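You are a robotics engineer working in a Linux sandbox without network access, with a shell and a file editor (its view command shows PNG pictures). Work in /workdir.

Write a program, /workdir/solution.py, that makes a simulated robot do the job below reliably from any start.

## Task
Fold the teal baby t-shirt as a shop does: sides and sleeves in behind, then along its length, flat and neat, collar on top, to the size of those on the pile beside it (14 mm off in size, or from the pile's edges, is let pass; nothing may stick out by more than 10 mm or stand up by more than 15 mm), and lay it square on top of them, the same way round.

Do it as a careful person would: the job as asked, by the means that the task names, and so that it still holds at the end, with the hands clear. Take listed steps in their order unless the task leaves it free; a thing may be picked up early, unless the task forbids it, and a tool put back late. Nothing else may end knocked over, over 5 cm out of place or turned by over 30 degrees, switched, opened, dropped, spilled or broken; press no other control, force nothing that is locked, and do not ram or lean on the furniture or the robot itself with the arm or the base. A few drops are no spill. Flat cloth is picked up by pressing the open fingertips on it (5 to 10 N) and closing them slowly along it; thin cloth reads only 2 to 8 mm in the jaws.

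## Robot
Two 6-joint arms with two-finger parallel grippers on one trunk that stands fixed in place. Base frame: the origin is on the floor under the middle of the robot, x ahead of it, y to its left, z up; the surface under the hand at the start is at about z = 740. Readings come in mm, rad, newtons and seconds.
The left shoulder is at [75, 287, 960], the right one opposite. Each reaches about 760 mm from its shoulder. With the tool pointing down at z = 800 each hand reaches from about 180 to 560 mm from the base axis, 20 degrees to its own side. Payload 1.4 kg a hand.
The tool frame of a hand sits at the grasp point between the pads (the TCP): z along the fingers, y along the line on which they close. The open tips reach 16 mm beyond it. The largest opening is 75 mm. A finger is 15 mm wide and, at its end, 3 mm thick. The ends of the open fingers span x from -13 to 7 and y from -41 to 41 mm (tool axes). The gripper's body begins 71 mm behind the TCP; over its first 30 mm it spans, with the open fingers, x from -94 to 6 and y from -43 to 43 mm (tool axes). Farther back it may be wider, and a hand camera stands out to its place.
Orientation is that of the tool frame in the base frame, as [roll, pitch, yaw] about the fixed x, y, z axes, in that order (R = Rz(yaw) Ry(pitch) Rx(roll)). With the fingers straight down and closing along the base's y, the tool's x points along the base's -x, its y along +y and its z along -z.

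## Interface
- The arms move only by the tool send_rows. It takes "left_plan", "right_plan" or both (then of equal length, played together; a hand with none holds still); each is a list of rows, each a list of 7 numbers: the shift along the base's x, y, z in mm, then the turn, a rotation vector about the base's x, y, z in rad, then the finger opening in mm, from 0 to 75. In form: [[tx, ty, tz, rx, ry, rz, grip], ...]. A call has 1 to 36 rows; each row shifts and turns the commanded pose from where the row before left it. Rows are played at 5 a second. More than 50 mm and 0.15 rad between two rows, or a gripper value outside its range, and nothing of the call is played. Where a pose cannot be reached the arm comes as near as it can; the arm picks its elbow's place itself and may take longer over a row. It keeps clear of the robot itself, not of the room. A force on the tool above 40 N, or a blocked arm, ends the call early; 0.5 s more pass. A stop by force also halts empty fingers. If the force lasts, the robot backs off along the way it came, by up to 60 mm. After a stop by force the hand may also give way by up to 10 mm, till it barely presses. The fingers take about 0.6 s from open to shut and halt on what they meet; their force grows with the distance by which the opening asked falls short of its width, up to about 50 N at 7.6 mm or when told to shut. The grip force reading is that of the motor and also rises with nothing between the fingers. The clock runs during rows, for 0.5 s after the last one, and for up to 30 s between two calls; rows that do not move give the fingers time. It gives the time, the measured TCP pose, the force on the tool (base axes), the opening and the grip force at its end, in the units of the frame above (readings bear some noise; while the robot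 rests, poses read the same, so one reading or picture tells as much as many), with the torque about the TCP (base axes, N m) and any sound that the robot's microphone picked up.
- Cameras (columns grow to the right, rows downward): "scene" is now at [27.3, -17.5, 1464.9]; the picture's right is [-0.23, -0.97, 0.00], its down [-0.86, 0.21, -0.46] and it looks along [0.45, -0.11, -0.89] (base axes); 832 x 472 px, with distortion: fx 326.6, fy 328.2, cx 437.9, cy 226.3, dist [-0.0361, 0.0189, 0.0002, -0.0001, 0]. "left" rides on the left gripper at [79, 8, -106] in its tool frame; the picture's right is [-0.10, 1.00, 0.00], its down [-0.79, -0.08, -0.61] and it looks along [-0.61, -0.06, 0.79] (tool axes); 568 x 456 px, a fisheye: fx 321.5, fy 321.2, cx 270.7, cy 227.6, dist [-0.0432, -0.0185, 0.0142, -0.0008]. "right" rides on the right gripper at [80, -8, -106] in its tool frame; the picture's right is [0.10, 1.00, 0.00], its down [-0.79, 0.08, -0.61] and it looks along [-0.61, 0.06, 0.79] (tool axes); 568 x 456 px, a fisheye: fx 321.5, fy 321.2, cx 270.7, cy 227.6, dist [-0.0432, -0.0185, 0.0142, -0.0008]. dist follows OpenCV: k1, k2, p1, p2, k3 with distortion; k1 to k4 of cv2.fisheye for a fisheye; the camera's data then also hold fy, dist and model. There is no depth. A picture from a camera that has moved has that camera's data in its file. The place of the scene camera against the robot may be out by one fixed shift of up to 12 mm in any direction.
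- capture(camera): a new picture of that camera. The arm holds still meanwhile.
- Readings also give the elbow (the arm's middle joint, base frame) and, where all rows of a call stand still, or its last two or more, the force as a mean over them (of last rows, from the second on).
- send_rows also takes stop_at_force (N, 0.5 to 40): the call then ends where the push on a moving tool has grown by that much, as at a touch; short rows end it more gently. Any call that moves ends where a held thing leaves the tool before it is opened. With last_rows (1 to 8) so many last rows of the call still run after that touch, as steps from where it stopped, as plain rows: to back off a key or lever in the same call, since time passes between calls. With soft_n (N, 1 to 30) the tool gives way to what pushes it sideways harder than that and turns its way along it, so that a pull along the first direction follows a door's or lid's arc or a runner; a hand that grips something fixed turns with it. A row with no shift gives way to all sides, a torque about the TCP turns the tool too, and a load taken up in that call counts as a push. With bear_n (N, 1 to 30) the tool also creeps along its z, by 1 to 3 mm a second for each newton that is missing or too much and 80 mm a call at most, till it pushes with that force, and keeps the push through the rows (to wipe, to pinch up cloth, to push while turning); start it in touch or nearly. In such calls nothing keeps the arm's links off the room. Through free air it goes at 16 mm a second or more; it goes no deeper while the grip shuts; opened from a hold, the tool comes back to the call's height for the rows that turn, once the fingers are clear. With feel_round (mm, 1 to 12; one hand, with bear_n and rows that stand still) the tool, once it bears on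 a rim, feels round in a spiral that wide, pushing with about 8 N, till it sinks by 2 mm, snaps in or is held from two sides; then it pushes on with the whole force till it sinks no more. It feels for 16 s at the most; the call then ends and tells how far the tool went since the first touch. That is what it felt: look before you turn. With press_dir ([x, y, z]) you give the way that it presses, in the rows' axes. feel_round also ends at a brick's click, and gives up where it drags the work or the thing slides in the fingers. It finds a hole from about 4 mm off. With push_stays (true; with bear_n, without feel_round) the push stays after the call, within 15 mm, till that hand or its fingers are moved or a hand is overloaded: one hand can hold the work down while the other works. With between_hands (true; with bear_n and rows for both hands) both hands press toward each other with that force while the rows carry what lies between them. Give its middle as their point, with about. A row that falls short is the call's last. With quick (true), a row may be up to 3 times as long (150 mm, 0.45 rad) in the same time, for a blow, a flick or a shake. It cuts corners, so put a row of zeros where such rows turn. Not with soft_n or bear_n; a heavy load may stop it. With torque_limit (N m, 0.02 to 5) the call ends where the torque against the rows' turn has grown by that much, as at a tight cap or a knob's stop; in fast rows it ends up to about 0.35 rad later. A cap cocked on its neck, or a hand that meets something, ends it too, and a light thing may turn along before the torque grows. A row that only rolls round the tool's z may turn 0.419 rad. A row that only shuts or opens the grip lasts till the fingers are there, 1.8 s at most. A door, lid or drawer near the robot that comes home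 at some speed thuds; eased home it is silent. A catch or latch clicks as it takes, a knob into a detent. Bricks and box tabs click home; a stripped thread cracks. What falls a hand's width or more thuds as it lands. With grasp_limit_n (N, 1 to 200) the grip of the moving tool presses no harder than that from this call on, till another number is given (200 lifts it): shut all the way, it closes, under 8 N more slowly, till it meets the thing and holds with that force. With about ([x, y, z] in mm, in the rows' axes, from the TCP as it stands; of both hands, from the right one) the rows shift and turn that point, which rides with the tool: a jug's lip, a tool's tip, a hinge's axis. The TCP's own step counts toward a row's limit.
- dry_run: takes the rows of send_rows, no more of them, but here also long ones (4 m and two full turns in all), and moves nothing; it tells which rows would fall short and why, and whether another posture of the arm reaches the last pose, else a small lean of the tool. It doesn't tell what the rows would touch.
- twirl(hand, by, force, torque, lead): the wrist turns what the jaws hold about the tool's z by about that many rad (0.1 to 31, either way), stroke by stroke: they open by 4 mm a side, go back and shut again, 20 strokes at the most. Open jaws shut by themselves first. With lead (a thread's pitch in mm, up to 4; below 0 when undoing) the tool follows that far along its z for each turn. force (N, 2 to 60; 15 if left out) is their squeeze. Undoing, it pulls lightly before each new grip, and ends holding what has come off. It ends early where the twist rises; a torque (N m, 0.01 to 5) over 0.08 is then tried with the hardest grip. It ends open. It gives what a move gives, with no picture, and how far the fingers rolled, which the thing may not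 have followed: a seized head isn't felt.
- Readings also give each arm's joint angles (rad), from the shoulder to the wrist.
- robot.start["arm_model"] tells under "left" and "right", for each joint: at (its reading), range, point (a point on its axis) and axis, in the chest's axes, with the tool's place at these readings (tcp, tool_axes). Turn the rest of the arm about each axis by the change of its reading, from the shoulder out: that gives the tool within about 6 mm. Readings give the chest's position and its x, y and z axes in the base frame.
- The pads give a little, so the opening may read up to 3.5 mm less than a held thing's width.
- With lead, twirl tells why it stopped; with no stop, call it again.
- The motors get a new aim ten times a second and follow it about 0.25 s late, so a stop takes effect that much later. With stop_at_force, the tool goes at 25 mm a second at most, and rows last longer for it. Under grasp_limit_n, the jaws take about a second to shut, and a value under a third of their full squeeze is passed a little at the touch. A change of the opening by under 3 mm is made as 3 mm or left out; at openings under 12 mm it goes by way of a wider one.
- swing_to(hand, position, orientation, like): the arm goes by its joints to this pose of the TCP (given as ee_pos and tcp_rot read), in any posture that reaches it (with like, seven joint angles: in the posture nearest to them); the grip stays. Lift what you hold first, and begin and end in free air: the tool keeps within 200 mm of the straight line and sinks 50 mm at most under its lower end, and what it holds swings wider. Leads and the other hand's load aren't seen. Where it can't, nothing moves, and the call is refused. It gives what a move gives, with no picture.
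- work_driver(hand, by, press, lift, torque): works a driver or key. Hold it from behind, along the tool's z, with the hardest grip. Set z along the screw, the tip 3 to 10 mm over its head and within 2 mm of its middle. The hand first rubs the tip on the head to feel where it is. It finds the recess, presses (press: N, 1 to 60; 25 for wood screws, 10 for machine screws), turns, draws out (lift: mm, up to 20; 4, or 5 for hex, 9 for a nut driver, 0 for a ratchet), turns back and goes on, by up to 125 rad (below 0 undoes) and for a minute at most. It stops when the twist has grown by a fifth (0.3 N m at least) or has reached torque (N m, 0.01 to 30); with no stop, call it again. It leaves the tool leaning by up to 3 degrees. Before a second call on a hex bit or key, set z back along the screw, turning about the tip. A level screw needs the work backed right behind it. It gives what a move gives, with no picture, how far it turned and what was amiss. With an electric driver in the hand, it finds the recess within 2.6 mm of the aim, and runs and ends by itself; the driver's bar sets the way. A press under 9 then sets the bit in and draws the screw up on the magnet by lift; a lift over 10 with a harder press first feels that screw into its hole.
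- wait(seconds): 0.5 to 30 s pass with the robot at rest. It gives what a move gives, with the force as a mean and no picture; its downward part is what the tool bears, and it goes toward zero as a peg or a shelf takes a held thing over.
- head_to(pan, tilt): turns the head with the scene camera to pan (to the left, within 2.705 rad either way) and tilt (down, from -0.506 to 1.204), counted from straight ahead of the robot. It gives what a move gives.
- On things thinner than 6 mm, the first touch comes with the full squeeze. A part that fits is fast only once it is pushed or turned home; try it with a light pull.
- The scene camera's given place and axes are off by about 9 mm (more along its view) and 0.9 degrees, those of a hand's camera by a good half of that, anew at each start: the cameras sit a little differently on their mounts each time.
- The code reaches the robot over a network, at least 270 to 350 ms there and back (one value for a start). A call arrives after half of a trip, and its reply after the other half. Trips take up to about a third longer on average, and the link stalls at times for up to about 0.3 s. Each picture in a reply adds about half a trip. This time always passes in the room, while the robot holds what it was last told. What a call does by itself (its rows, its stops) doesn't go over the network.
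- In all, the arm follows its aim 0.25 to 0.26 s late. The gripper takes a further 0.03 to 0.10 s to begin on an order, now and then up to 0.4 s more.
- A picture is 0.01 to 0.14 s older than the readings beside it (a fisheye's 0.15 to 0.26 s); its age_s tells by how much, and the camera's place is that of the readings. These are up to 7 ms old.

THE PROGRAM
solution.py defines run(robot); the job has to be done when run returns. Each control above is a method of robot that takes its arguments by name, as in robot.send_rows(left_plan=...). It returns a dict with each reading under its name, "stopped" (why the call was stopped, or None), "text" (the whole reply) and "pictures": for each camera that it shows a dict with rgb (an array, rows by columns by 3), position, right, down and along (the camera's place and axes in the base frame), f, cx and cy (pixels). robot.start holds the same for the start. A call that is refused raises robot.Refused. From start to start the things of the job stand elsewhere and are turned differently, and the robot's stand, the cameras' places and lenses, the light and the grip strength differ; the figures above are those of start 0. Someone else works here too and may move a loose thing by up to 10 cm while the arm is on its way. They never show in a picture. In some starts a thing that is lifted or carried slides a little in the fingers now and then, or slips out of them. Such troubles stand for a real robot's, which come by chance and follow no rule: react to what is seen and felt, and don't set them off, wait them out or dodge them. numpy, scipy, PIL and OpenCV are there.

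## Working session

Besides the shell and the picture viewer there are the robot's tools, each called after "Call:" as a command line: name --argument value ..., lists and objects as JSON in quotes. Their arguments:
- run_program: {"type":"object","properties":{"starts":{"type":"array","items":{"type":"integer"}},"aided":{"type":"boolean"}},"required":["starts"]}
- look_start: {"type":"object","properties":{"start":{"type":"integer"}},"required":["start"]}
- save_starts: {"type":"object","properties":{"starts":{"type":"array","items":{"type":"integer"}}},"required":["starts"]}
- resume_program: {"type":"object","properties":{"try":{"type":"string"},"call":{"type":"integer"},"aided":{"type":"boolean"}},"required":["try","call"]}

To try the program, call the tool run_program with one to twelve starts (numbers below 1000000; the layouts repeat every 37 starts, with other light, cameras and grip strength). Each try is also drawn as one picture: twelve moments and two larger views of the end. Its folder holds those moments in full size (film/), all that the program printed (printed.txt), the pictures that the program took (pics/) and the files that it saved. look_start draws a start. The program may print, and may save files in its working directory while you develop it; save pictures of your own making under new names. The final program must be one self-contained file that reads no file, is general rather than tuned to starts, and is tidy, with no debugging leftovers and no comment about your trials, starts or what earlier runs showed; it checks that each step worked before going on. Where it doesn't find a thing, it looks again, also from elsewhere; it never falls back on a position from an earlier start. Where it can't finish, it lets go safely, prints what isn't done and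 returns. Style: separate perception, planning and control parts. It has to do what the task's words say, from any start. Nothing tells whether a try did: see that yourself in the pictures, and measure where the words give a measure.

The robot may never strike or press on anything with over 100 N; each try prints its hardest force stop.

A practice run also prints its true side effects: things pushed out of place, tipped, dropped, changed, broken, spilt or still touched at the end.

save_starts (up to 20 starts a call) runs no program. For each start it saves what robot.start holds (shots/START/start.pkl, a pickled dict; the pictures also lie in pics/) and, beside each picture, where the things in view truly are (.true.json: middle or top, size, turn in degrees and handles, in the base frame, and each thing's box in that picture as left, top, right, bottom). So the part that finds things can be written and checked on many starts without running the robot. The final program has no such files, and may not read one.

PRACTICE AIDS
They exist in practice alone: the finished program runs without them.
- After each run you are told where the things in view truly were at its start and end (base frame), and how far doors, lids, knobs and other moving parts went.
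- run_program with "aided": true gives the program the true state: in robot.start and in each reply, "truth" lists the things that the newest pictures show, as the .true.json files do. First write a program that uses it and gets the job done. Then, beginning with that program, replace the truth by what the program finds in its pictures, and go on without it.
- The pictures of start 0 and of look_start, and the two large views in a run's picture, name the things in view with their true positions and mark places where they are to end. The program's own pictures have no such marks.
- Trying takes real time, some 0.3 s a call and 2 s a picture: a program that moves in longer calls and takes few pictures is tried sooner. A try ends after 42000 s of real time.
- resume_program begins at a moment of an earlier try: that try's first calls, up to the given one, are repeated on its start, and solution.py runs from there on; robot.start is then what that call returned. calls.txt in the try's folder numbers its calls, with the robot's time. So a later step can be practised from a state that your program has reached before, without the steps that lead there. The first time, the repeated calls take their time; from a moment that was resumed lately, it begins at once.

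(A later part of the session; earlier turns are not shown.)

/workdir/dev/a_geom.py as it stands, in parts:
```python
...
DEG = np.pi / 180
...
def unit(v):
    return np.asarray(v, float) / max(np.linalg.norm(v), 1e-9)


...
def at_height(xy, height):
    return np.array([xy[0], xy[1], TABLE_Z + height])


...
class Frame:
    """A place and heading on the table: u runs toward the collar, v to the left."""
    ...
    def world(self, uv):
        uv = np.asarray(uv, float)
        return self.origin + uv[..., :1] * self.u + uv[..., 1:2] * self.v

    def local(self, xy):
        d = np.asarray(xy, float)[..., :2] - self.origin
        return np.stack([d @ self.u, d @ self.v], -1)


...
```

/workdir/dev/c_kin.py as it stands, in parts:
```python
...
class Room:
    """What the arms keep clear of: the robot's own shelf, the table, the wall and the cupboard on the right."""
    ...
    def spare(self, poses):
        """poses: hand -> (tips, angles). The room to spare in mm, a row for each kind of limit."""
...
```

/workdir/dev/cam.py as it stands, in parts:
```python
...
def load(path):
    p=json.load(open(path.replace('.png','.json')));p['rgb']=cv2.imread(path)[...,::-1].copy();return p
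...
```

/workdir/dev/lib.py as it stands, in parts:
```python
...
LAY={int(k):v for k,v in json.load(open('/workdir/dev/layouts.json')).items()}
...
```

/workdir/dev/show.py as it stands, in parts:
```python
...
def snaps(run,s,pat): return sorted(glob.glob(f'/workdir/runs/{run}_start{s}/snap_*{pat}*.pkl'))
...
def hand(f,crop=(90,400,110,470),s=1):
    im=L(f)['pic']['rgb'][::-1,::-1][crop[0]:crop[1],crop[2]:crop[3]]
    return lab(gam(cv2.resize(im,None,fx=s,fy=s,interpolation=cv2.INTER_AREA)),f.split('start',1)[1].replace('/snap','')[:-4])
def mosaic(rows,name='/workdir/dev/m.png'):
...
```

```bash
cd /workdir; ls runs | tail -30; ls runs/008_start0 | head -60; cat dev/show.py; cat dev/lib.py; cat dev/fake.py
```

```text
002_start1
004_start0
005_start28
005_start36
006_start0
006_start14
006_start15
006_start33
007_start0
007_start12
007_start13
007_start14
007_start15
007_start24
007_start25
007_start36
008_start0
008_start1
008_start11
008_start12
008_start13
008_start14
008_start17
008_start2
008_start24
008_start3
008_start30
008_start7
calls.txt
film
film.png
log.txt
pics
printed.txt
snap_01_start_scene.pkl
snap_02_hover_left.pkl
snap_03_press_left.pkl
snap_04_shut_left.pkl
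snap_05_hover_right.pkl
snap_06_press_right.pkl
snap_07_shut_right.pkl
snap_08_held_scene.pkl
snap_09_over_right.pkl
snap_10_folded_scene.pkl
snap_11_held_scene.pkl
snap_12_over_left.pkl
snap_13_folded_scene.pkl
snap_14_hover_left.pkl
snap_15_hover_right.pkl
snap_16_press_left.pkl
snap_17_press_right.pkl
snap_18_shut_left.pkl
snap_19_shut_right.pkl
snap_20_drawn_scene.pkl
snap_21_hemheld_scene.pkl
snap_22_over_left.pkl
snap_23_over_right.pkl
snap_24_packet_scene.pkl
snap_25_hover_left.pkl
snap_26_hover_left.pkl
snap_27_press_left.pkl
snap_28_shut_left.pkl
snap_29_hang_scene.pkl
snap_30_hang_left.pkl
snap_31_above_scene.pkl
snap_32_above_right.pkl
snap_33_half_right.pkl
snap_34_laid_right.pkl
snap_35_over_left.pkl
snap_36_end_right.pkl
snap_37_end_scene.pkl
solution.py
"""show.py RUN PATTERN [starts] : mosaics of snapshots"""
import sys,glob
from cam import *
def snaps(run,s,pat): return sorted(glob.glob(f'/workdir/runs/{run}_start{s}/snap_*{pat}*.pkl'))
def L(f): return pickle.load(open(f,'rb'))
def teal(x):
    for t in x.get('truth') or []:
        if 'teal' in t['name']: return t
def gam(im,g=.75): return (255*(im/255.)**g).astype(np.uint8)
def lab(im,t):
    im=np.ascontiguousarray(im);cv2.putText(im,t,(3,14),0,.5,(255,255,255),1,cv2.LINE_AA);return im
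def top(f,w=300,h=420,res=1.2,c=None,z=745):
    x=L(f);c=c if c is not None else teal(x)['centre']
    return lab(gam(ortho(x['pic'],z,c[0]-h/2-10,c[0]+h/2-10,c[1]-w/2,c[1]+w/2,res)),f.split('start',1)[1].replace('/snap','')[:-10])
def hand(f,crop=(90,400,110,470),s=1):
    im=L(f)['pic']['rgb'][::-1,::-1][crop[0]:crop[1],crop[2]:crop[3]]
    return lab(gam(cv2.resize(im,None,fx=s,fy=s,interpolation=cv2.INTER_AREA)),f.split('start',1)[1].replace('/snap','')[:-4])
def mosaic(rows,name='/workdir/dev/m.png'):
    H=[max(i.shape[0] for i in r) for r in rows if r];rows=[r for r in rows if r];W=max(sum(i.shape[1] for i in r) for r in rows)
    M=np.zeros((sum(H),W,3),np.uint8);y=0
    for r,h in zip(rows,H):
        x=0
        for i in r: M[y:y+i.shape[0],x:x+i.shape[1]]=i;x+=i.shape[1]
        y+=h
    save(name,M)
import os
for f in ('a_geom.py','b_see.py','c_kin.py'): exec(open('/workdir/dev/'+f).read())
from show import *
LAY={int(k):v for k,v in json.load(open('/workdir/dev/layouts.json')).items()}
np.set_printoptions(precision=1,suppress=True,linewidth=200)
def rpose(r,h):
    ax=Rotation.from_euler('xyz',r[h+'_tcp_rot']).as_matrix();return Pose(r[h+'_ee_pos']+ax@TIP,tool_angles(ax),r[h+'_opening'])
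def tv_im(tv,polys=(),pts=()):
    im=np.ascontiguousarray(gam(tv.rgb.clip(0,255)))
    for p,c in polys: cv2.polylines(im,[np.round((p-tv.low)*16).astype(np.int32)],True,c,1,cv2.LINE_AA,4)
    for p,c in pts:
        for q in np.atleast_2d(p): cv2.circle(im,tuple(int(v) for v in np.round(q-tv.low)),1,c,-1)
    return np.ascontiguousarray(im.transpose(1,0,2)[::-1,::-1])
"""Kinematic stand-in with crude cloth and pictures: checks row limits, reach, and that the program runs through."""
from lib import *
import sys
Rot=Rotation
class Refused(Exception): pass
def cloud(shape):
    lo=shape.min(0);m=np.zeros((np.ptp(shape,axis=0)+2).astype(int)[::-1],np.uint8);cv2.fillPoly(m,[np.round(shape-lo).astype(np.int32)],1)
    return np.argwhere(m)[:,::-1]+lo
class Fake:
    Refused=Refused
    def __init__(s,i):
        s.start=start(i);s.l=l=LAY[i]
        s.start['truth']=json.load(open(f'/workdir/shots/{i}/pics/000_scene.true.json'))['things']
        s.r=dict(s.start); s.t=0
        s.p={h:np.array(s.r[h+'_ee_pos']) for h in HANDS};s.R={h:Rot.from_euler('xyz',s.r[h+'_tcp_rot']) for h in s.p};s.g={h:75 for h in s.p}
        s.c=Frame(l['hem'],l['ang']).world(cloud(SHIRT));s.y=Frame(l['pile'],l['pang']).world(cloud(FOLDED));s.hold={};s.z=3;s.folds=0;s.worst=(99,)
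        s.room=Room(l['pivot'][0]+337,l['pivot'][1]+75);s.calls=0;s.hook=None
    def tip(s,h): return s.p[h]+s.R[h].as_matrix()@TIP
    def out(s):
        r=dict(s.r);r['time_s']=s.t;r['text']='';r['stopped']=None;s.calls+=1
        for h in s.p: r[h+'_ee_pos']=s.p[h]+[0,0,max(742-s.tip(h)[2],0)];r[h+'_tcp_rot']=s.R[h].as_euler('xyz');r[h+'_opening']=max(s.g[h],3.5 if h in s.hold else 0);r[h+'_force']=[0,0,0]
        if s.hook: s.hook(s)
        return r
    def cloth(s,was):
        for h in HANDS:
            t=s.tip(h)
            if s.g[h]<1 and h not in s.hold and t[2]<800 and np.linalg.norm(s.c-t[:2],axis=1).min()<10: s.hold[h]=dict(at=t[:2].copy(),high=False,yaw=tool_angles(s.R[h].as_matrix())[0])
        for h,k in s.hold.items(): k['high']|=s.tip(h)[2]>785
        low=[h for h,k in s.hold.items() if not k['high'] and np.linalg.norm(s.tip(h)[:2]-was[h][:2])>.5 and abs(s.tip(h)[2]-was[h][2])<6]
        if low and s.folds!=2:
            d=np.mean([s.tip(h)[:2]-was[h][:2] for h in low],0);s.c+=d
            for k in s.hold.values(): k['at']+=d
        if s.folds==2 and len(s.hold)==2:
            t=np.mean([s.tip(h) for h in HANDS],0);a=np.mean([k['at'] for k in s.hold.values()],0);u=unit(s.c.mean(0)-a);H=t[2]-740
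            d=(a-t[:2])@u+H*H/260
            if d>0 and H<128: 
                s.c-=d*u
                for k in s.hold.values(): k['at']-=d*u
        done=[h for h in s.hold if s.g[h]>8]
        if done:
            a=np.mean([s.hold[h]['at'] for h in done],0);b=np.mean([s.tip(h)[:2] for h in done],0)
            if s.hold[done[0]]['high']:
                if s.folds<3:
                    n=unit(b-a);d=(s.c-(a+b)/2)@n+3.5;s.c=s.c-2*np.minimum(d,0)[:,None]*n+(d<0)[:,None]*7*n*np.minimum(-d/15,1)[:,None]
                else:
                    n=closing_line([s.hold[done[0]]['yaw']]);e=s.c-a;e-=2*(e@n)[:,None]*n
                    s.c=Frame(b,tool_angles(s.R[done[0]].as_matrix())[0]-s.hold[done[0]]['yaw']).world(e);s.z=52
                s.folds+=1
            for h in done: del s.hold[h]
    def send_rows(s,left_plan=None,right_plan=None,**k):
        q=3 if k.get('quick') else 1
        if left_plan and right_plan: assert len(left_plan)==len(right_plan)
        n=len(left_plan or right_plan);assert 1<=n<=36
        for j in range(n):
            was={h:s.tip(h) for h in HANDS}
            for h,pl in(('left',left_plan),('right',right_plan)):
                if pl is None: continue
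                r=pl[j];assert np.linalg.norm(r[:3])<=50*q and np.linalg.norm(r[3:6])<=.15*q and 0<=r[6]<=75,(h,r)
                s.p[h]=s.p[h]+r[:3];s.R[h]=Rot.from_rotvec(r[3:6])*s.R[h];s.g[h]=r[6]
            s.cloth(was)
            a=s.room.spare({h:(s.tip(h)[None],tool_angles(s.R[h].as_matrix())[None]) for h in HANDS})[:,0]
            names=[h[0]+m for h in HANDS for m in('Reach','Furn','Table','Body','Fold')]+['AA','AA','HH']
            s.worst=min(s.worst,(round(a.min()),names[a.argmin()],round(s.t),j))
        if k.get('bear_n'):
            for h,pl in(('left',left_plan),('right',right_plan)):
                if pl: s.p[h][2]+=737.5-s.tip(h)[2]
        s.t+=n*.2+.85;return s.out()
    def head_to(s,**k): s.t+=1.5;return s.out()
    def wait(s,seconds): s.t+=seconds;return s.out()
    def capture(s,camera):
        s.t+=.4;p=dict(s.start['pictures'][camera]);p['dist']=np.zeros(5)
        if camera=='scene':
            a=np.array([np.cos(.2)*np.cos(1.05),np.sin(.2)*np.cos(1.05),-np.sin(1.05)]);r=np.array([np.sin(.2),-np.cos(.2),0]);p.update(along=a,right=r,down=np.cross(a,r),position=np.array([28,0,1465.]))
        else:
            R=s.R[camera].as_matrix();k=SIDE[camera]
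            p.update(position=s.p[camera]+R@[79,8*k,-106],right=R@[-.1*k,.995,0],down=R@[-.79,-.08*k,-.61],along=R@[-.61,-.06*k,.79])
        H,W=p['rgb'].shape[:2];u,v=np.meshgrid((np.arange(W)-p['cx'])/p['f'],(np.arange(H)-p['cy'])/p['fy'])
        if camera!='scene': r=np.hypot(u,v)+1e-9;u,v=u*np.tan(r)/r,v*np.tan(r)/r
        d=p['along']+u[...,None]*p['right']+v[...,None]*p['down'];im=np.full((H,W,3),120,np.uint8)
        def hit(z): return p['position'][:2]+d[...,:2]*((740+z-p['position'][2])/np.minimum(d[...,2],-1e-3))[...,None]
        x=hit(0);im[(x[...,0]<s.room.far)&(x[...,1]>s.room.right)&(x[...,1]<s.room.right+750)]=(135,100,72)
        for pts,z,c in((s.y,32,(140,118,48)),(s.c,s.z,(30,80,80))):
            m=np.zeros((1400,1400),np.uint8);q=np.round(pts+[0,500]).astype(int).clip(0,1399);m[q[:,1],q[:,0]]=1;m=cv2.morphologyEx(m,cv2.MORPH_CLOSE,np.ones((3,3),np.uint8))
            im[cv2.remap(m,(hit(z)+[0,500]).astype(np.float32),None,cv2.INTER_NEAREST)>0]=c
        if camera=='scene': im[hit(122)[...,0]<157]=35
        else:
            for k in(1,-1): cv2.fillPoly(im,[np.round(project(p,s.p[camera]+np.array([(x,k*(s.g[camera]/2+y),z) for x,y,z in[(6,0,11),(6,2.5,11),(6,25,-55),(-8,0,-50)]])@R.T)).astype(np.int32)],(50,50,50))
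        p['rgb']=im
        return dict(pictures={camera:p},truth=s.start['truth'],stopped=None,text='')
if __name__=='__main__':
    for i in sys.argv[1:]:
        os.makedirs('/tmp/fk/'+i,exist_ok=True);os.chdir('/tmp/fk/'+i);os.system('rm -f snap*')
        g={};exec(compile(open('/workdir/solution.py').read(),'/workdir/solution.py','exec'),g);f=Fake(int(i));t0=time.process_time();g['run'](f)
        P=Frame(f.l['pile'],f.l['pang']);q=P.local(f.c)
        print(i,'t %.0f cpu %.0f'%(f.t,time.process_time()-t0),'worst',f.worst,'box',q.min(0).round(),q.max(0).round(),flush=True)
```

View /workdir/runs/008_start0/film.png

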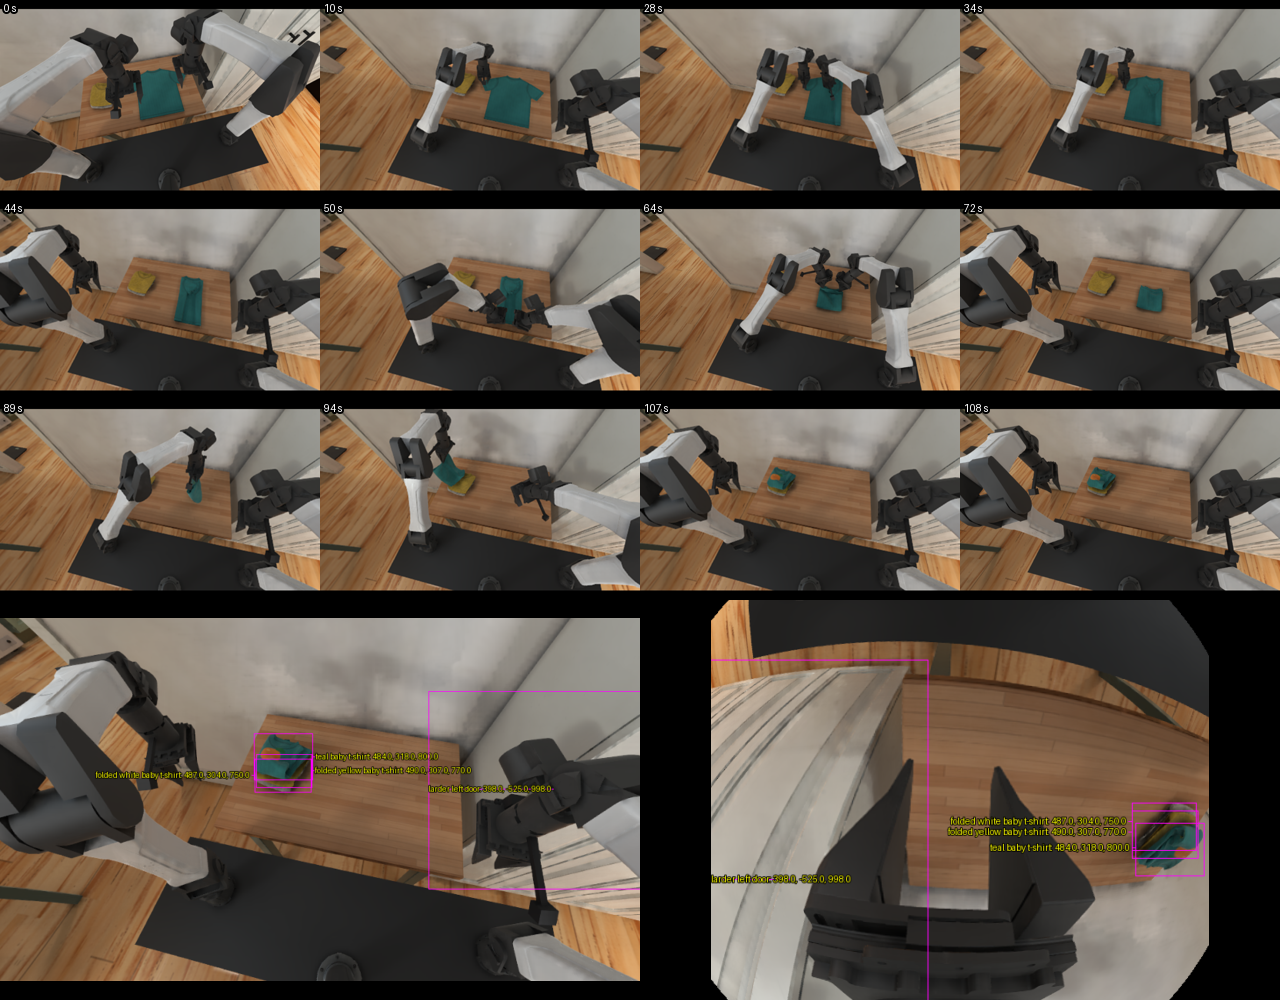

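```bash
cd /workdir; cat runs/008_start0/log.txt | cut -c1-260; cat shots/0/pics/000_scene.true.json | python3 -c "import json,sys; d=json.load(sys.stdin); print(d)" | cut -c1-2000
```

```text
{'cu': 228, 'hemv': 68, 'shv': 83, 'hin': 17, 'hem': 344, 'hold': 'side', 'deep': 26, 'keep': 1, 'tilt': 25}
 t4.3 w11 n10 |l tip [263 418 966] err [-1.6 -2.1 0.6] r[ 0 0 -0] F [-1 -1 -0] op 40.0 |r tip [ 205 -235 975] err [ 0.2 0.4 -0.2] r[ 0 0 -0] F [2 2 2] op 40.0 
   TRUE start {'centre': [453, -36, 742], 'top_z': 749, 'own_corners': [[268, -168, 742], [273, 101, 745], [544, 171, 743], [537, -247, 743]], 'lies_open': 1, 'neck': [613, -39, 742]}
   TRUE pile [490.0, 307.0, 770.0] -97.0
lift 2.7 F [279.  -39.5] -1.3 edges [ 743 -311] pile [497.3 301.9] -7.3
cuff left spare 13.2 [21.  1.  0.] [-19.  30.   9.]
 t10.0 w31 n14 |l tip [505 145 764] err [-0.2 0.9 1.5] r[-0 -0 0] F [-4 0 1] op 31.0 
   align left True [-11.9   5.4   0. ] turn -1.2 share 91 scale 98
 t13.1 w78 n9 bear_n,press_dir |l tip [492 149 739] err [-1 -0.4 -3.6] r[-1 0 0] F [-4 1 9] op 31.0 
 t15.6 w166 n7 bear_n,press_dir |l tip [494 140 740] err [-3.7 3.3 -2.8] r[-0 1 -0] F [-6 5 9] op 2.9 
cuff right spare 7.8 [-23.   0.   0.] [ 16.  18. -15.]
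cuff right spare 7.8 [-23.   0.   0.] [ 16.  18. -15.]
 t19.2 w325 n12 |r tip [ 485 -228 764] err [ 0.9 -0.5 1.4] r[-0 -0 0] F [-6 -1 2] op 31.0 
   align right True [-9.5 10.4  0. ] turn 0.0 share 96 scale 97
 t21.9 w461 n7 bear_n,press_dir |r tip [ 488 -224 740] err [ 0.7 -1.4 -3.2] r[-0 -0 0] F [-4 -2 9] op 30.8 
 t24.4 w579 n7 bear_n,press_dir |r tip [ 491 -212 740] err [-1.7 -2.5 -2.9] r[-0 1 0] F [-6 -2 8] op 2.0 
cuff right spare 7.7 [-23.   0.   0.] [ 16.  18. -13.]
 t27.8 w725 n11 |r tip [505 -19 756] err [-1.1 -0.4 0.1] r[ 0 0 -0] F [-8 -6 1] op 2.0 
   TRUE held {'centre': [452, -10, 745], 'top_z': 765, 'own_corners': [[268, -87, 747], [270, 101, 743], [535, 173, 745], [534, 3, 759]], 'lies_open': 0.79, 'neck': [610, -33, 742]}
   TRUE pile [490.0, 307.0, 770.0] -97.0
 t30.4 w834 n18 |r tip [506 -8 761] err [ 300.7 226.5 -213.9] r[-10 -16 18] F [-6 -4 0] op 22.0 
      ['right hand out of reach, approached as far as the arm can: row 4 (row 4: the arm would meet the other arm; short by 14.0 mm and 0.0 rad)']
 t33.7 w961 n13 |r tip [ 206 -236 973] err [ 1.4 -0.8 -2 ] r[-1 -0 -0] F [1 2 2] op 39.8 
   TRUE folded {'centre': [451, -10, 744], 'top_z': 760, 'own_corners': [[268, -87, 748], [270, 101, 743], [535, 173, 745], [532, 10, 752]], 'lies_open': 0.8, 'neck': [610, -33, 742]}
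   TRUE pile [490.0, 307.0, 770.0] -97.0
drift [-2.2 -2.7] [347.5  11.5] widths [[136.5 135.  134.5 169.1 132.6]
 [ 83.8  81.2  79.8  80.1  82.3]]
cuff left spare 7.6 [21.  1.  0.] [-14.  28.   8.]
 t37.6 w1121 n11 |l tip [501 -47 754] err [-0.2 1.4 -2.3] r[-0 0 0] F [ 8 -7 -1] op 2.9 
   TRUE held {'centre': [452, -35, 747], 'top_z': 775, 'own_corners': [[268, -86, 748], [273, -7, 748], [545, -38, 775], [533, 10, 749]], 'lies_open': 0.55, 'neck': [609, -32, 742]}
   TRUE pile [490.0, 307.0, 770.0] -97.0
 t43.7 w1246 n22 |l tip [266 422 964] err [ 0.6 1.6 -0.8] r[0 0 0] F [-4 -4 -1] op 39.6 
   TRUE folded {'centre': [452, -35, 747], 'top_z': 765, 'own_corners': [[268, -86, 748], [273, -7, 748], [541, -77, 763], [534, 11, 748]], 'lies_open': 0.56, 'neck': [609, -32, 742]}
   TRUE pile [490.0, 307.0, 770.0] -97.0
drift [-0.1 -3.1] [349.8  -6.9] widths [[78.6 77.  75.4 77.9 79.4]
 [79.5 77.1 75.6 74.2 74.7]]
hem spare 22.3 [array([-90.,  30.,   0.]), array([90., 30.,  0.])]
 t49.9 w1281 n22 |l tip [266 25 764] err [ 0.5 3.2 -2.7] r[ 0 -0 0] F [-1 1 3] op 34.5 |r tip [268 -99 765] err [-0.3 -1.5 -1.9] r[-0 -1 -1] F [-1 0 3] op 35.0 
   align left True [-8.4 -1.5 -0.8] turn 3.4 share 90 scale 96
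   align right True [-5.  15.3 -0.9] turn 0.4 share 100 scale 97
 t53.0 w1360 n7 bear_n,press_dir |l tip [276  7 745] err [ 7.5 -8.3 3.2] r[-3 -2 -0] F [ 0 -0 5] op 34.5 |r tip [278 -85 746] err [5.2 7.3 4 ] r[ 2 -2 0] F [-0 0 5] op 35.0 
 t56.1 w1483 n7 bear_n,press_dir |l tip [286  7 745] err [ 1.8 -7.7 3 ] r[-2 -0 -0] F [-4 2 9] op 2.6 |r tip [288 -85 746] err [-0.3 7  3.5] r[ 2 -0 0] F [-4 -1 7] op 2.4 
 t59.3 w1596 n8 |l tip [237 17 863] err [-1.1 2.4 -2.9] r[-0 0 -0] F [ 1 -0 -2] op 2.6 |r tip [240 -92 866] err [-1.8 0.9 -0.2] r[ 0 -0 0] F [4 1 1] op 2.4 
   TRUE drawn {'centre': [368, -36, 770], 'top_z': 873, 'own_corners': [[231, -87, 866], [228, -4, 864], [448, -80, 761], [443, 8, 747]], 'lies_open': 0.49, 'neck': [519, -37, 742]}
   TRUE pile [490.0, 307.0, 770.0] -97.0
drawn 46.4 [-96.4  13.7] -1.7
length spare 9.9 [array([-91.,  30.,  -9.]), array([89., 30., 10.])]
 t64.0 w1756 n13 |l tip [499 24 765] err [ 1.5 3.7 -0.8] r[ 0 -1 -0] F [-11  4  2] op 2.6 |r tip [496 -88 767] err [-1.9 -1.1 0.6] r[-0 -1 -0] F [-9 -2 1] op 2.4 
   TRUE hemheld {'centre': [431, -35, 752], 'top_z': 778, 'own_corners': [[489, -81, 773], [502, -5, 778], [451, -82, 750], [445, 8, 746]], 'lies_open': 0.27, 'neck': [518, -38, 742]}
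   TRUE pile [490.0, 307.0, 770.0] -97.0
 t71.4 w1900 n26 |l tip [264 422 964] err [-0.5 2.4 -0.7] r[-0 -0 -0] F [-5 -1 -2] op 39.6 |r tip [ 204 -235 975] err [-1 -0.3 -0.2] r[-0 0 1] F [-0 1 -1] op 40.5 
   TRUE packet {'centre': [432, -35, 752], 'top_z': 773, 'own_corners': [[520, -80, 755], [521, -13, 746], [450, -82, 752], [444, 8, 746]], 'lies_open': 0.28, 'neck': [518, -38, 742]}
   TRUE pile [490.0, 307.0, 770.0] -97.0
packet [449.1 -43.6] -0.5 [171.9 155.1]
lay spare 17.1 [-1. -1.  0.] [-7.  4. 13.] [-7. -1. 25.]
 t76.0 w1918 n11 |l tip [482 249 815] err [-0.6 -0.3 -0.2] r[-0 0 0] F [-7 1 0] op 43.6 
   align left True [-12.9   9.4   4.2] turn 2.7 share 96 scale 106
lay spare 17.2 [-1. -1.  0.] [-7.  3. 13.] [-7. -1. 25.]
 t77.7 w1926 n2 |l tip [464 251 841] err [ 1.9 1.2 -3.9] r[-0 0 -0] F [ 8 -1 -1] op 43.6 
 t80.1 w1935 n9 |l tip [442 34 792] err [ 0.6 3.7 -0.3] r[ 0 -0 -0] F [-4 4 2] op 43.6 
   align left True [-8.2  5.2  4.2] turn 0.7 share 99 scale 98
 t82.7 w1986 n7 bear_n,press_dir |l tip [440 38 745] err [-2.1 1.1 -2 ] r[-1 1 0] F [ 2 1 10] op 43.6 
 t85.2 w2089 n7 bear_n,press_dir |l tip [439 25 747] err [-2.6 7 -0.6] r[ 0 1 -0] F [-4 6 8] op 8.4 
 t88.5 w2198 n10 |l tip [440 -43 935] err [-1.1 3.6 -2.1] r[ 0 0 -0] F [-7 6 -4] op 4.2 
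   TRUE hang {'centre': [447, -45, 861], 'top_z': 960, 'own_corners': [[532, -27, 775], [515, -20, 909], [476, -61, 824], [453, -47, 896]], 'lies_open': 0.13, 'neck': [517, -3, 866]}
   TRUE pile [490.0, 307.0, 770.0] -97.0
 t94.2 w2370 n20 |l tip [496 395 923] err [ 1  0.5 -2.7] r[-1 0 0] F [6 0 2] op 4.2 |r tip [375 -81 878] err [-1.8 -2.8 -2.3] r[-0 -0 -0] F [-0 0 2] op 74.8 
   TRUE above {'centre': [494, 385, 851], 'top_z': 944, 'own_corners': [[581, 311, 781], [577, 390, 892], [515, 371, 809], [508, 395, 875]], 'lies_open': 0.18, 'neck': [579, 400, 848]}
   TRUE pile [490.0, 307.0, 770.0] -97.0
 t97.2 w2476 n7 |l tip [482 300 877] err [-1.1 1 -1.5] r[-1 -0 -0] F [-6 2 0] op 4.2 
 t99.7 w2579 n6 |l tip [476 262 798] err [-1.5 2.1 -2 ] r[-0 1 0] F [-9 4 1] op 4.0 
 t104.3 w2674 n15 |l tip [264 424 962] err [-0.9 4.3 -3 ] r[ 0 -0 0] F [4 2 2] op 40.5 
 t107.2 w2688 n9 |l tip [264 424 962] err [-1.2 4.4 -3.2] r[ 0 -0 0] F [2 1 1] op 40.5 |r tip [ 206 -237 974] err [ 0.6 -1.8 -1 ] r[-1 -0 0] F [ 1 1 -1] op 39.8 
   TRUE end {'centre': [484, 318, 800], 'top_z': 834, 'own_corners': [[582, 309, 781], [561, 269, 789], [510, 361, 791], [496, 303, 804]], 'lies_open': 0.24, 'neck': [568, 321, 794]}
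   TRUE pile [490.0, 307.0, 770.0] -97.0
packet [504.7 305.9] -10.5 [158.5 168.6]
RESULT [6.9 4.8] -3.1 [158.5 168.6]
{'time_s': 0.0, 'things': [{'name': 'teal baby t-shirt', 'centre': [453.0, -36.0, 742.0], 'corners': [[268.0, -168.0, 742.0], [537.0, -247.0, 743.0], [544.0, 171.0, 743.0], [273.0, 101.0, 745.0]], 'top_z': 749.0, 'own_corners': [[268.0, -168.0, 742.0], [273.0, 101.0, 745.0], [544.0, 171.0, 743.0], [537.0, -247.0, 743.0]], 'lies_open': 1.0, 'neck': [613.0, -39.0, 742.0], 'box': [341, 154, 483, 289]}, {'name': 'larder left door', 'centre': [398.0, -525.0, 998.0], 'handles': [[355.0, -645.0, 1050.0]], 'moves': 'turns', 'axis': [0.0, 0.0, -1.0], 'pivot': [391.0, -374.0, 0.0], 'now': 0.0, 'shut_open': [0.0, 98.0], 'box': [502, -30, 864, 281]}, {'name': 'folded yellow baby t-shirt', 'centre': [490.0, 307.0, 770.0], 'size': [163.0, 178.0, 20.0], 'yaw': -97.0, 'tilt': 0, 'foot_top_z': [760.0, 780.0], 'box': [234, 192, 291, 253]}, {'name': 'folded white baby t-shirt', 'centre': [487.0, 304.0, 750.0], 'size': [163.0, 178.0, 20.0], 'yaw': -100.0, 'tilt': 0, 'foot_top_z': [738.0, 762.0], 'box': [234, 246, 293, 259]}]}
```

```bash
cd /workdir/dev; cat > t.py <<'E'
from lib import *
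def reflect(point, a, b):
    along = unit(np.subtract(b, a)); d = np.subtract(point, a)
    return a + 2 * (d @ along) * along - d
def best(room,h,tip,yaw,tilt,yaws=(-15,0,15),leans=range(-20,45,10)):
    A=np.array([[yaw+y*DEG,l*DEG,tilt] for y in yaws for l in leans])
    s=room.spare({h:(np.tile(tip,(len(A),1)),A)}).min(0);i=s.argmax();return s[i]
for i,l in sorted(LAY.items(),key=lambda t:t[1]['hem'][1]):
    F=Frame(l['hem'],l['ang']);P=Frame(l['pile'],l['pang']);room=Room(l['pivot'][0]+337,l['pivot'][1]+75)
    out=[]
    for tilt in (0,12,20,30):
        for left in range(0,200,10):
            if best(room,'right',at_height(F.world([228,-188])+[0,left],0),F.angle-22*DEG,tilt*DEG)>5: break
        out.append(left)
    pile=P.world(np.array([[a,b] for a in np.linspace(-89,89,9) for b in np.linspace(-82,82,9)]))
    c=F.world([228,205]);near=pile[abs(pile[:,0]-c[0])<50]
    print(i,'hem',F.origin.round(),round(F.angle/DEG),'left for tilt',out,'pile rel',F.local(P.origin).round(),round(P.angle/DEG),'gap',round(near[:,1].min()-c[1]) if len(near) else None,'far',round(room.far-F.origin[0]-354),'right',round(room.right))
E
python3 t.py
```

```text
33 hem [ 275. -102.] 1 left for tilt [0, 0, 0, 0] pile rel [106. 348.] 6 gap 67 far 99 right -349
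22 hem [198. -82.] 4 left for tilt [0, 0, 0, 10] pile rel [206. 369.] -20 gap 55 far 76 right -299
14 hem [279. -80.] 7 left for tilt [0, 0, 0, 0] pile rel [237. 376.] 11 gap 82 far 95 right -299
34 hem [273. -78.] 5 left for tilt [0, 0, 0, 0] pile rel [159. 360.] 15 gap 76 far 51 right -299
27 hem [180. -70.] 5 left for tilt [0, 0, 0, 0] pile rel [143. 345.] 4 gap 53 far 94 right -299
31 hem [214. -70.] 6 left for tilt [0, 0, 0, 0] pile rel [252. 368.] -4 gap 80 far 110 right -299
21 hem [254. -67.] 5 left for tilt [0, 0, 0, 0] pile rel [131. 386.] 6 gap 98 far 70 right -299
2 hem [180. -58.] 2 left for tilt [0, 0, 0, 0] pile rel [221. 342.] 22 gap 35 far 94 right -299
15 hem [274. -50.] -4 left for tilt [0, 0, 0, 0] pile rel [188. 350.] 7 gap 63 far 100 right -299
35 hem [178. -40.] -2 left for tilt [0, 0, 0, 0] pile rel [123. 330.] -24 gap 36 far 96 right -299
0 hem [270. -34.] -1 left for tilt [0, 0, 0, 0] pile rel [214. 344.] -7 gap 50 far 104 right -299
4 hem [214. -29.] 7 left for tilt [0, 0, 0, 0] pile rel [174. 323.] 16 gap 32 far 110 right -249
11 hem [182. -14.] -3 left for tilt [0, 0, 0, 10] pile rel [104. 383.] -14 gap 83 far 92 right -249
9 hem [180. -12.] 5 left for tilt [0, 0, 0, 0] pile rel [263. 343.] 28 gap 26 far 94 right -249
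25 hem [328.  -8.] -1 left for tilt [0, 0, 0, 0] pile rel [ 67. 341.] 20 gap 91 far 46 right -249
32 hem [207.  -6.] 3 left for tilt [0, 0, 0, 0] pile rel [190. 333.] 22 gap 41 far 117 right -249
29 hem [234.  -4.] -1 left for tilt [0, 0, 0, 0] pile rel [192. 365.] -6 gap 70 far 90 right -249
28 hem [221.   2.] -1 left for tilt [0, 0, 0, 0] pile rel [118. 345.] -2 gap 57 far 53 right -249
13 hem [280.   8.] -6 left for tilt [0, 0, 0, 0] pile rel [ 65. 372.] 2 gap None far 44 right -249
3 hem [234.  14.] -2 left for tilt [0, 0, 0, 0] pile rel [131. 331.] -4 gap 42 far 90 right -249
17 hem [238.  15.] -6 left for tilt [0, 0, 0, 0] pile rel [ 86. 349.] 24 gap 111 far 86 right -249
18 hem [242.  24.] 7 left for tilt [0, 0, 0, 20] pile rel [142. 388.] -7 gap 79 far 82 right -199
20 hem [314.  28.] 0 left for tilt [0, 0, 0, 10] pile rel [123. 323.] 12 gap 46 far 110 right -199
12 hem [284.  32.] 4 left for tilt [0, 0, 10, 30] pile rel [ 90. 329.] 22 gap 70 far 40 right -199
1 hem [194.  34.] 1 left for tilt [0, 0, 0, 10] pile rel [189. 352.] -26 gap 34 far 130 right -199
26 hem [262.  36.] 2 left for tilt [0, 0, 0, 20] pile rel [123. 377.] 14 gap 100 far 62 right -199
7 hem [255.  42.] 3 left for tilt [0, 0, 0, 0] pile rel [150. 373.] -2 gap 78 far 69 right -199
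6 hem [242.  43.] -1 left for tilt [0, 0, 0, 0] pile rel [172. 355.] 32 gap 58 far 82 right -199
19 hem [253.  46.] 3 left for tilt [0, 0, 0, 0] pile rel [ 99. 372.] 0 gap 77 far 71 right -199
36 hem [272.  48.] 0 left for tilt [0, 0, 0, 10] pile rel [156. 337.] 4 gap 52 far 52 right -199
8 hem [228.  50.] 0 left for tilt [0, 0, 0, 0] pile rel [136. 359.] 3 gap 73 far 96 right -199
30 hem [340.  52.] -4 left for tilt [0, 0, 0, 0] pile rel [182. 372.] -5 gap 81 far 84 right -199
10 hem [236.  56.] -2 left for tilt [0, 0, 0, 0] pile rel [ 87. 350.] 15 gap 94 far 88 right -199
23 hem [351.  62.] -5 left for tilt [0, 0, 0, 0] pile rel [ 60. 347.] -10 gap None far 73 right -199
16 hem [283.  74.] 3 left for tilt [0, 0, 0, 10] pile rel [231. 368.] -19 gap 64 far 91 right -149
5 hem [351. 112.] -3 left for tilt [0, 0, 0, 0] pile rel [139. 369.] 12 gap 93 far 73 right -149
24 hem [306. 116.] -5 left for tilt [0, 0, 0, 0] pile rel [123. 364.] 6 gap 90 far 118 right -149
```

```bash
cd /workdir/dev; cat > t.py <<'E'
from lib import *
rows=[]
for s in (0,12):
    r=[]
    for pat in ('over_left','end_right','hang_left'):
        f=snaps('008',s,pat)[-1]
        r.append(hand(f,(60,420,90,490)))
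    rows.append(r)
mosaic(rows)
E
python3 t.py
```

```text
(no output)
```

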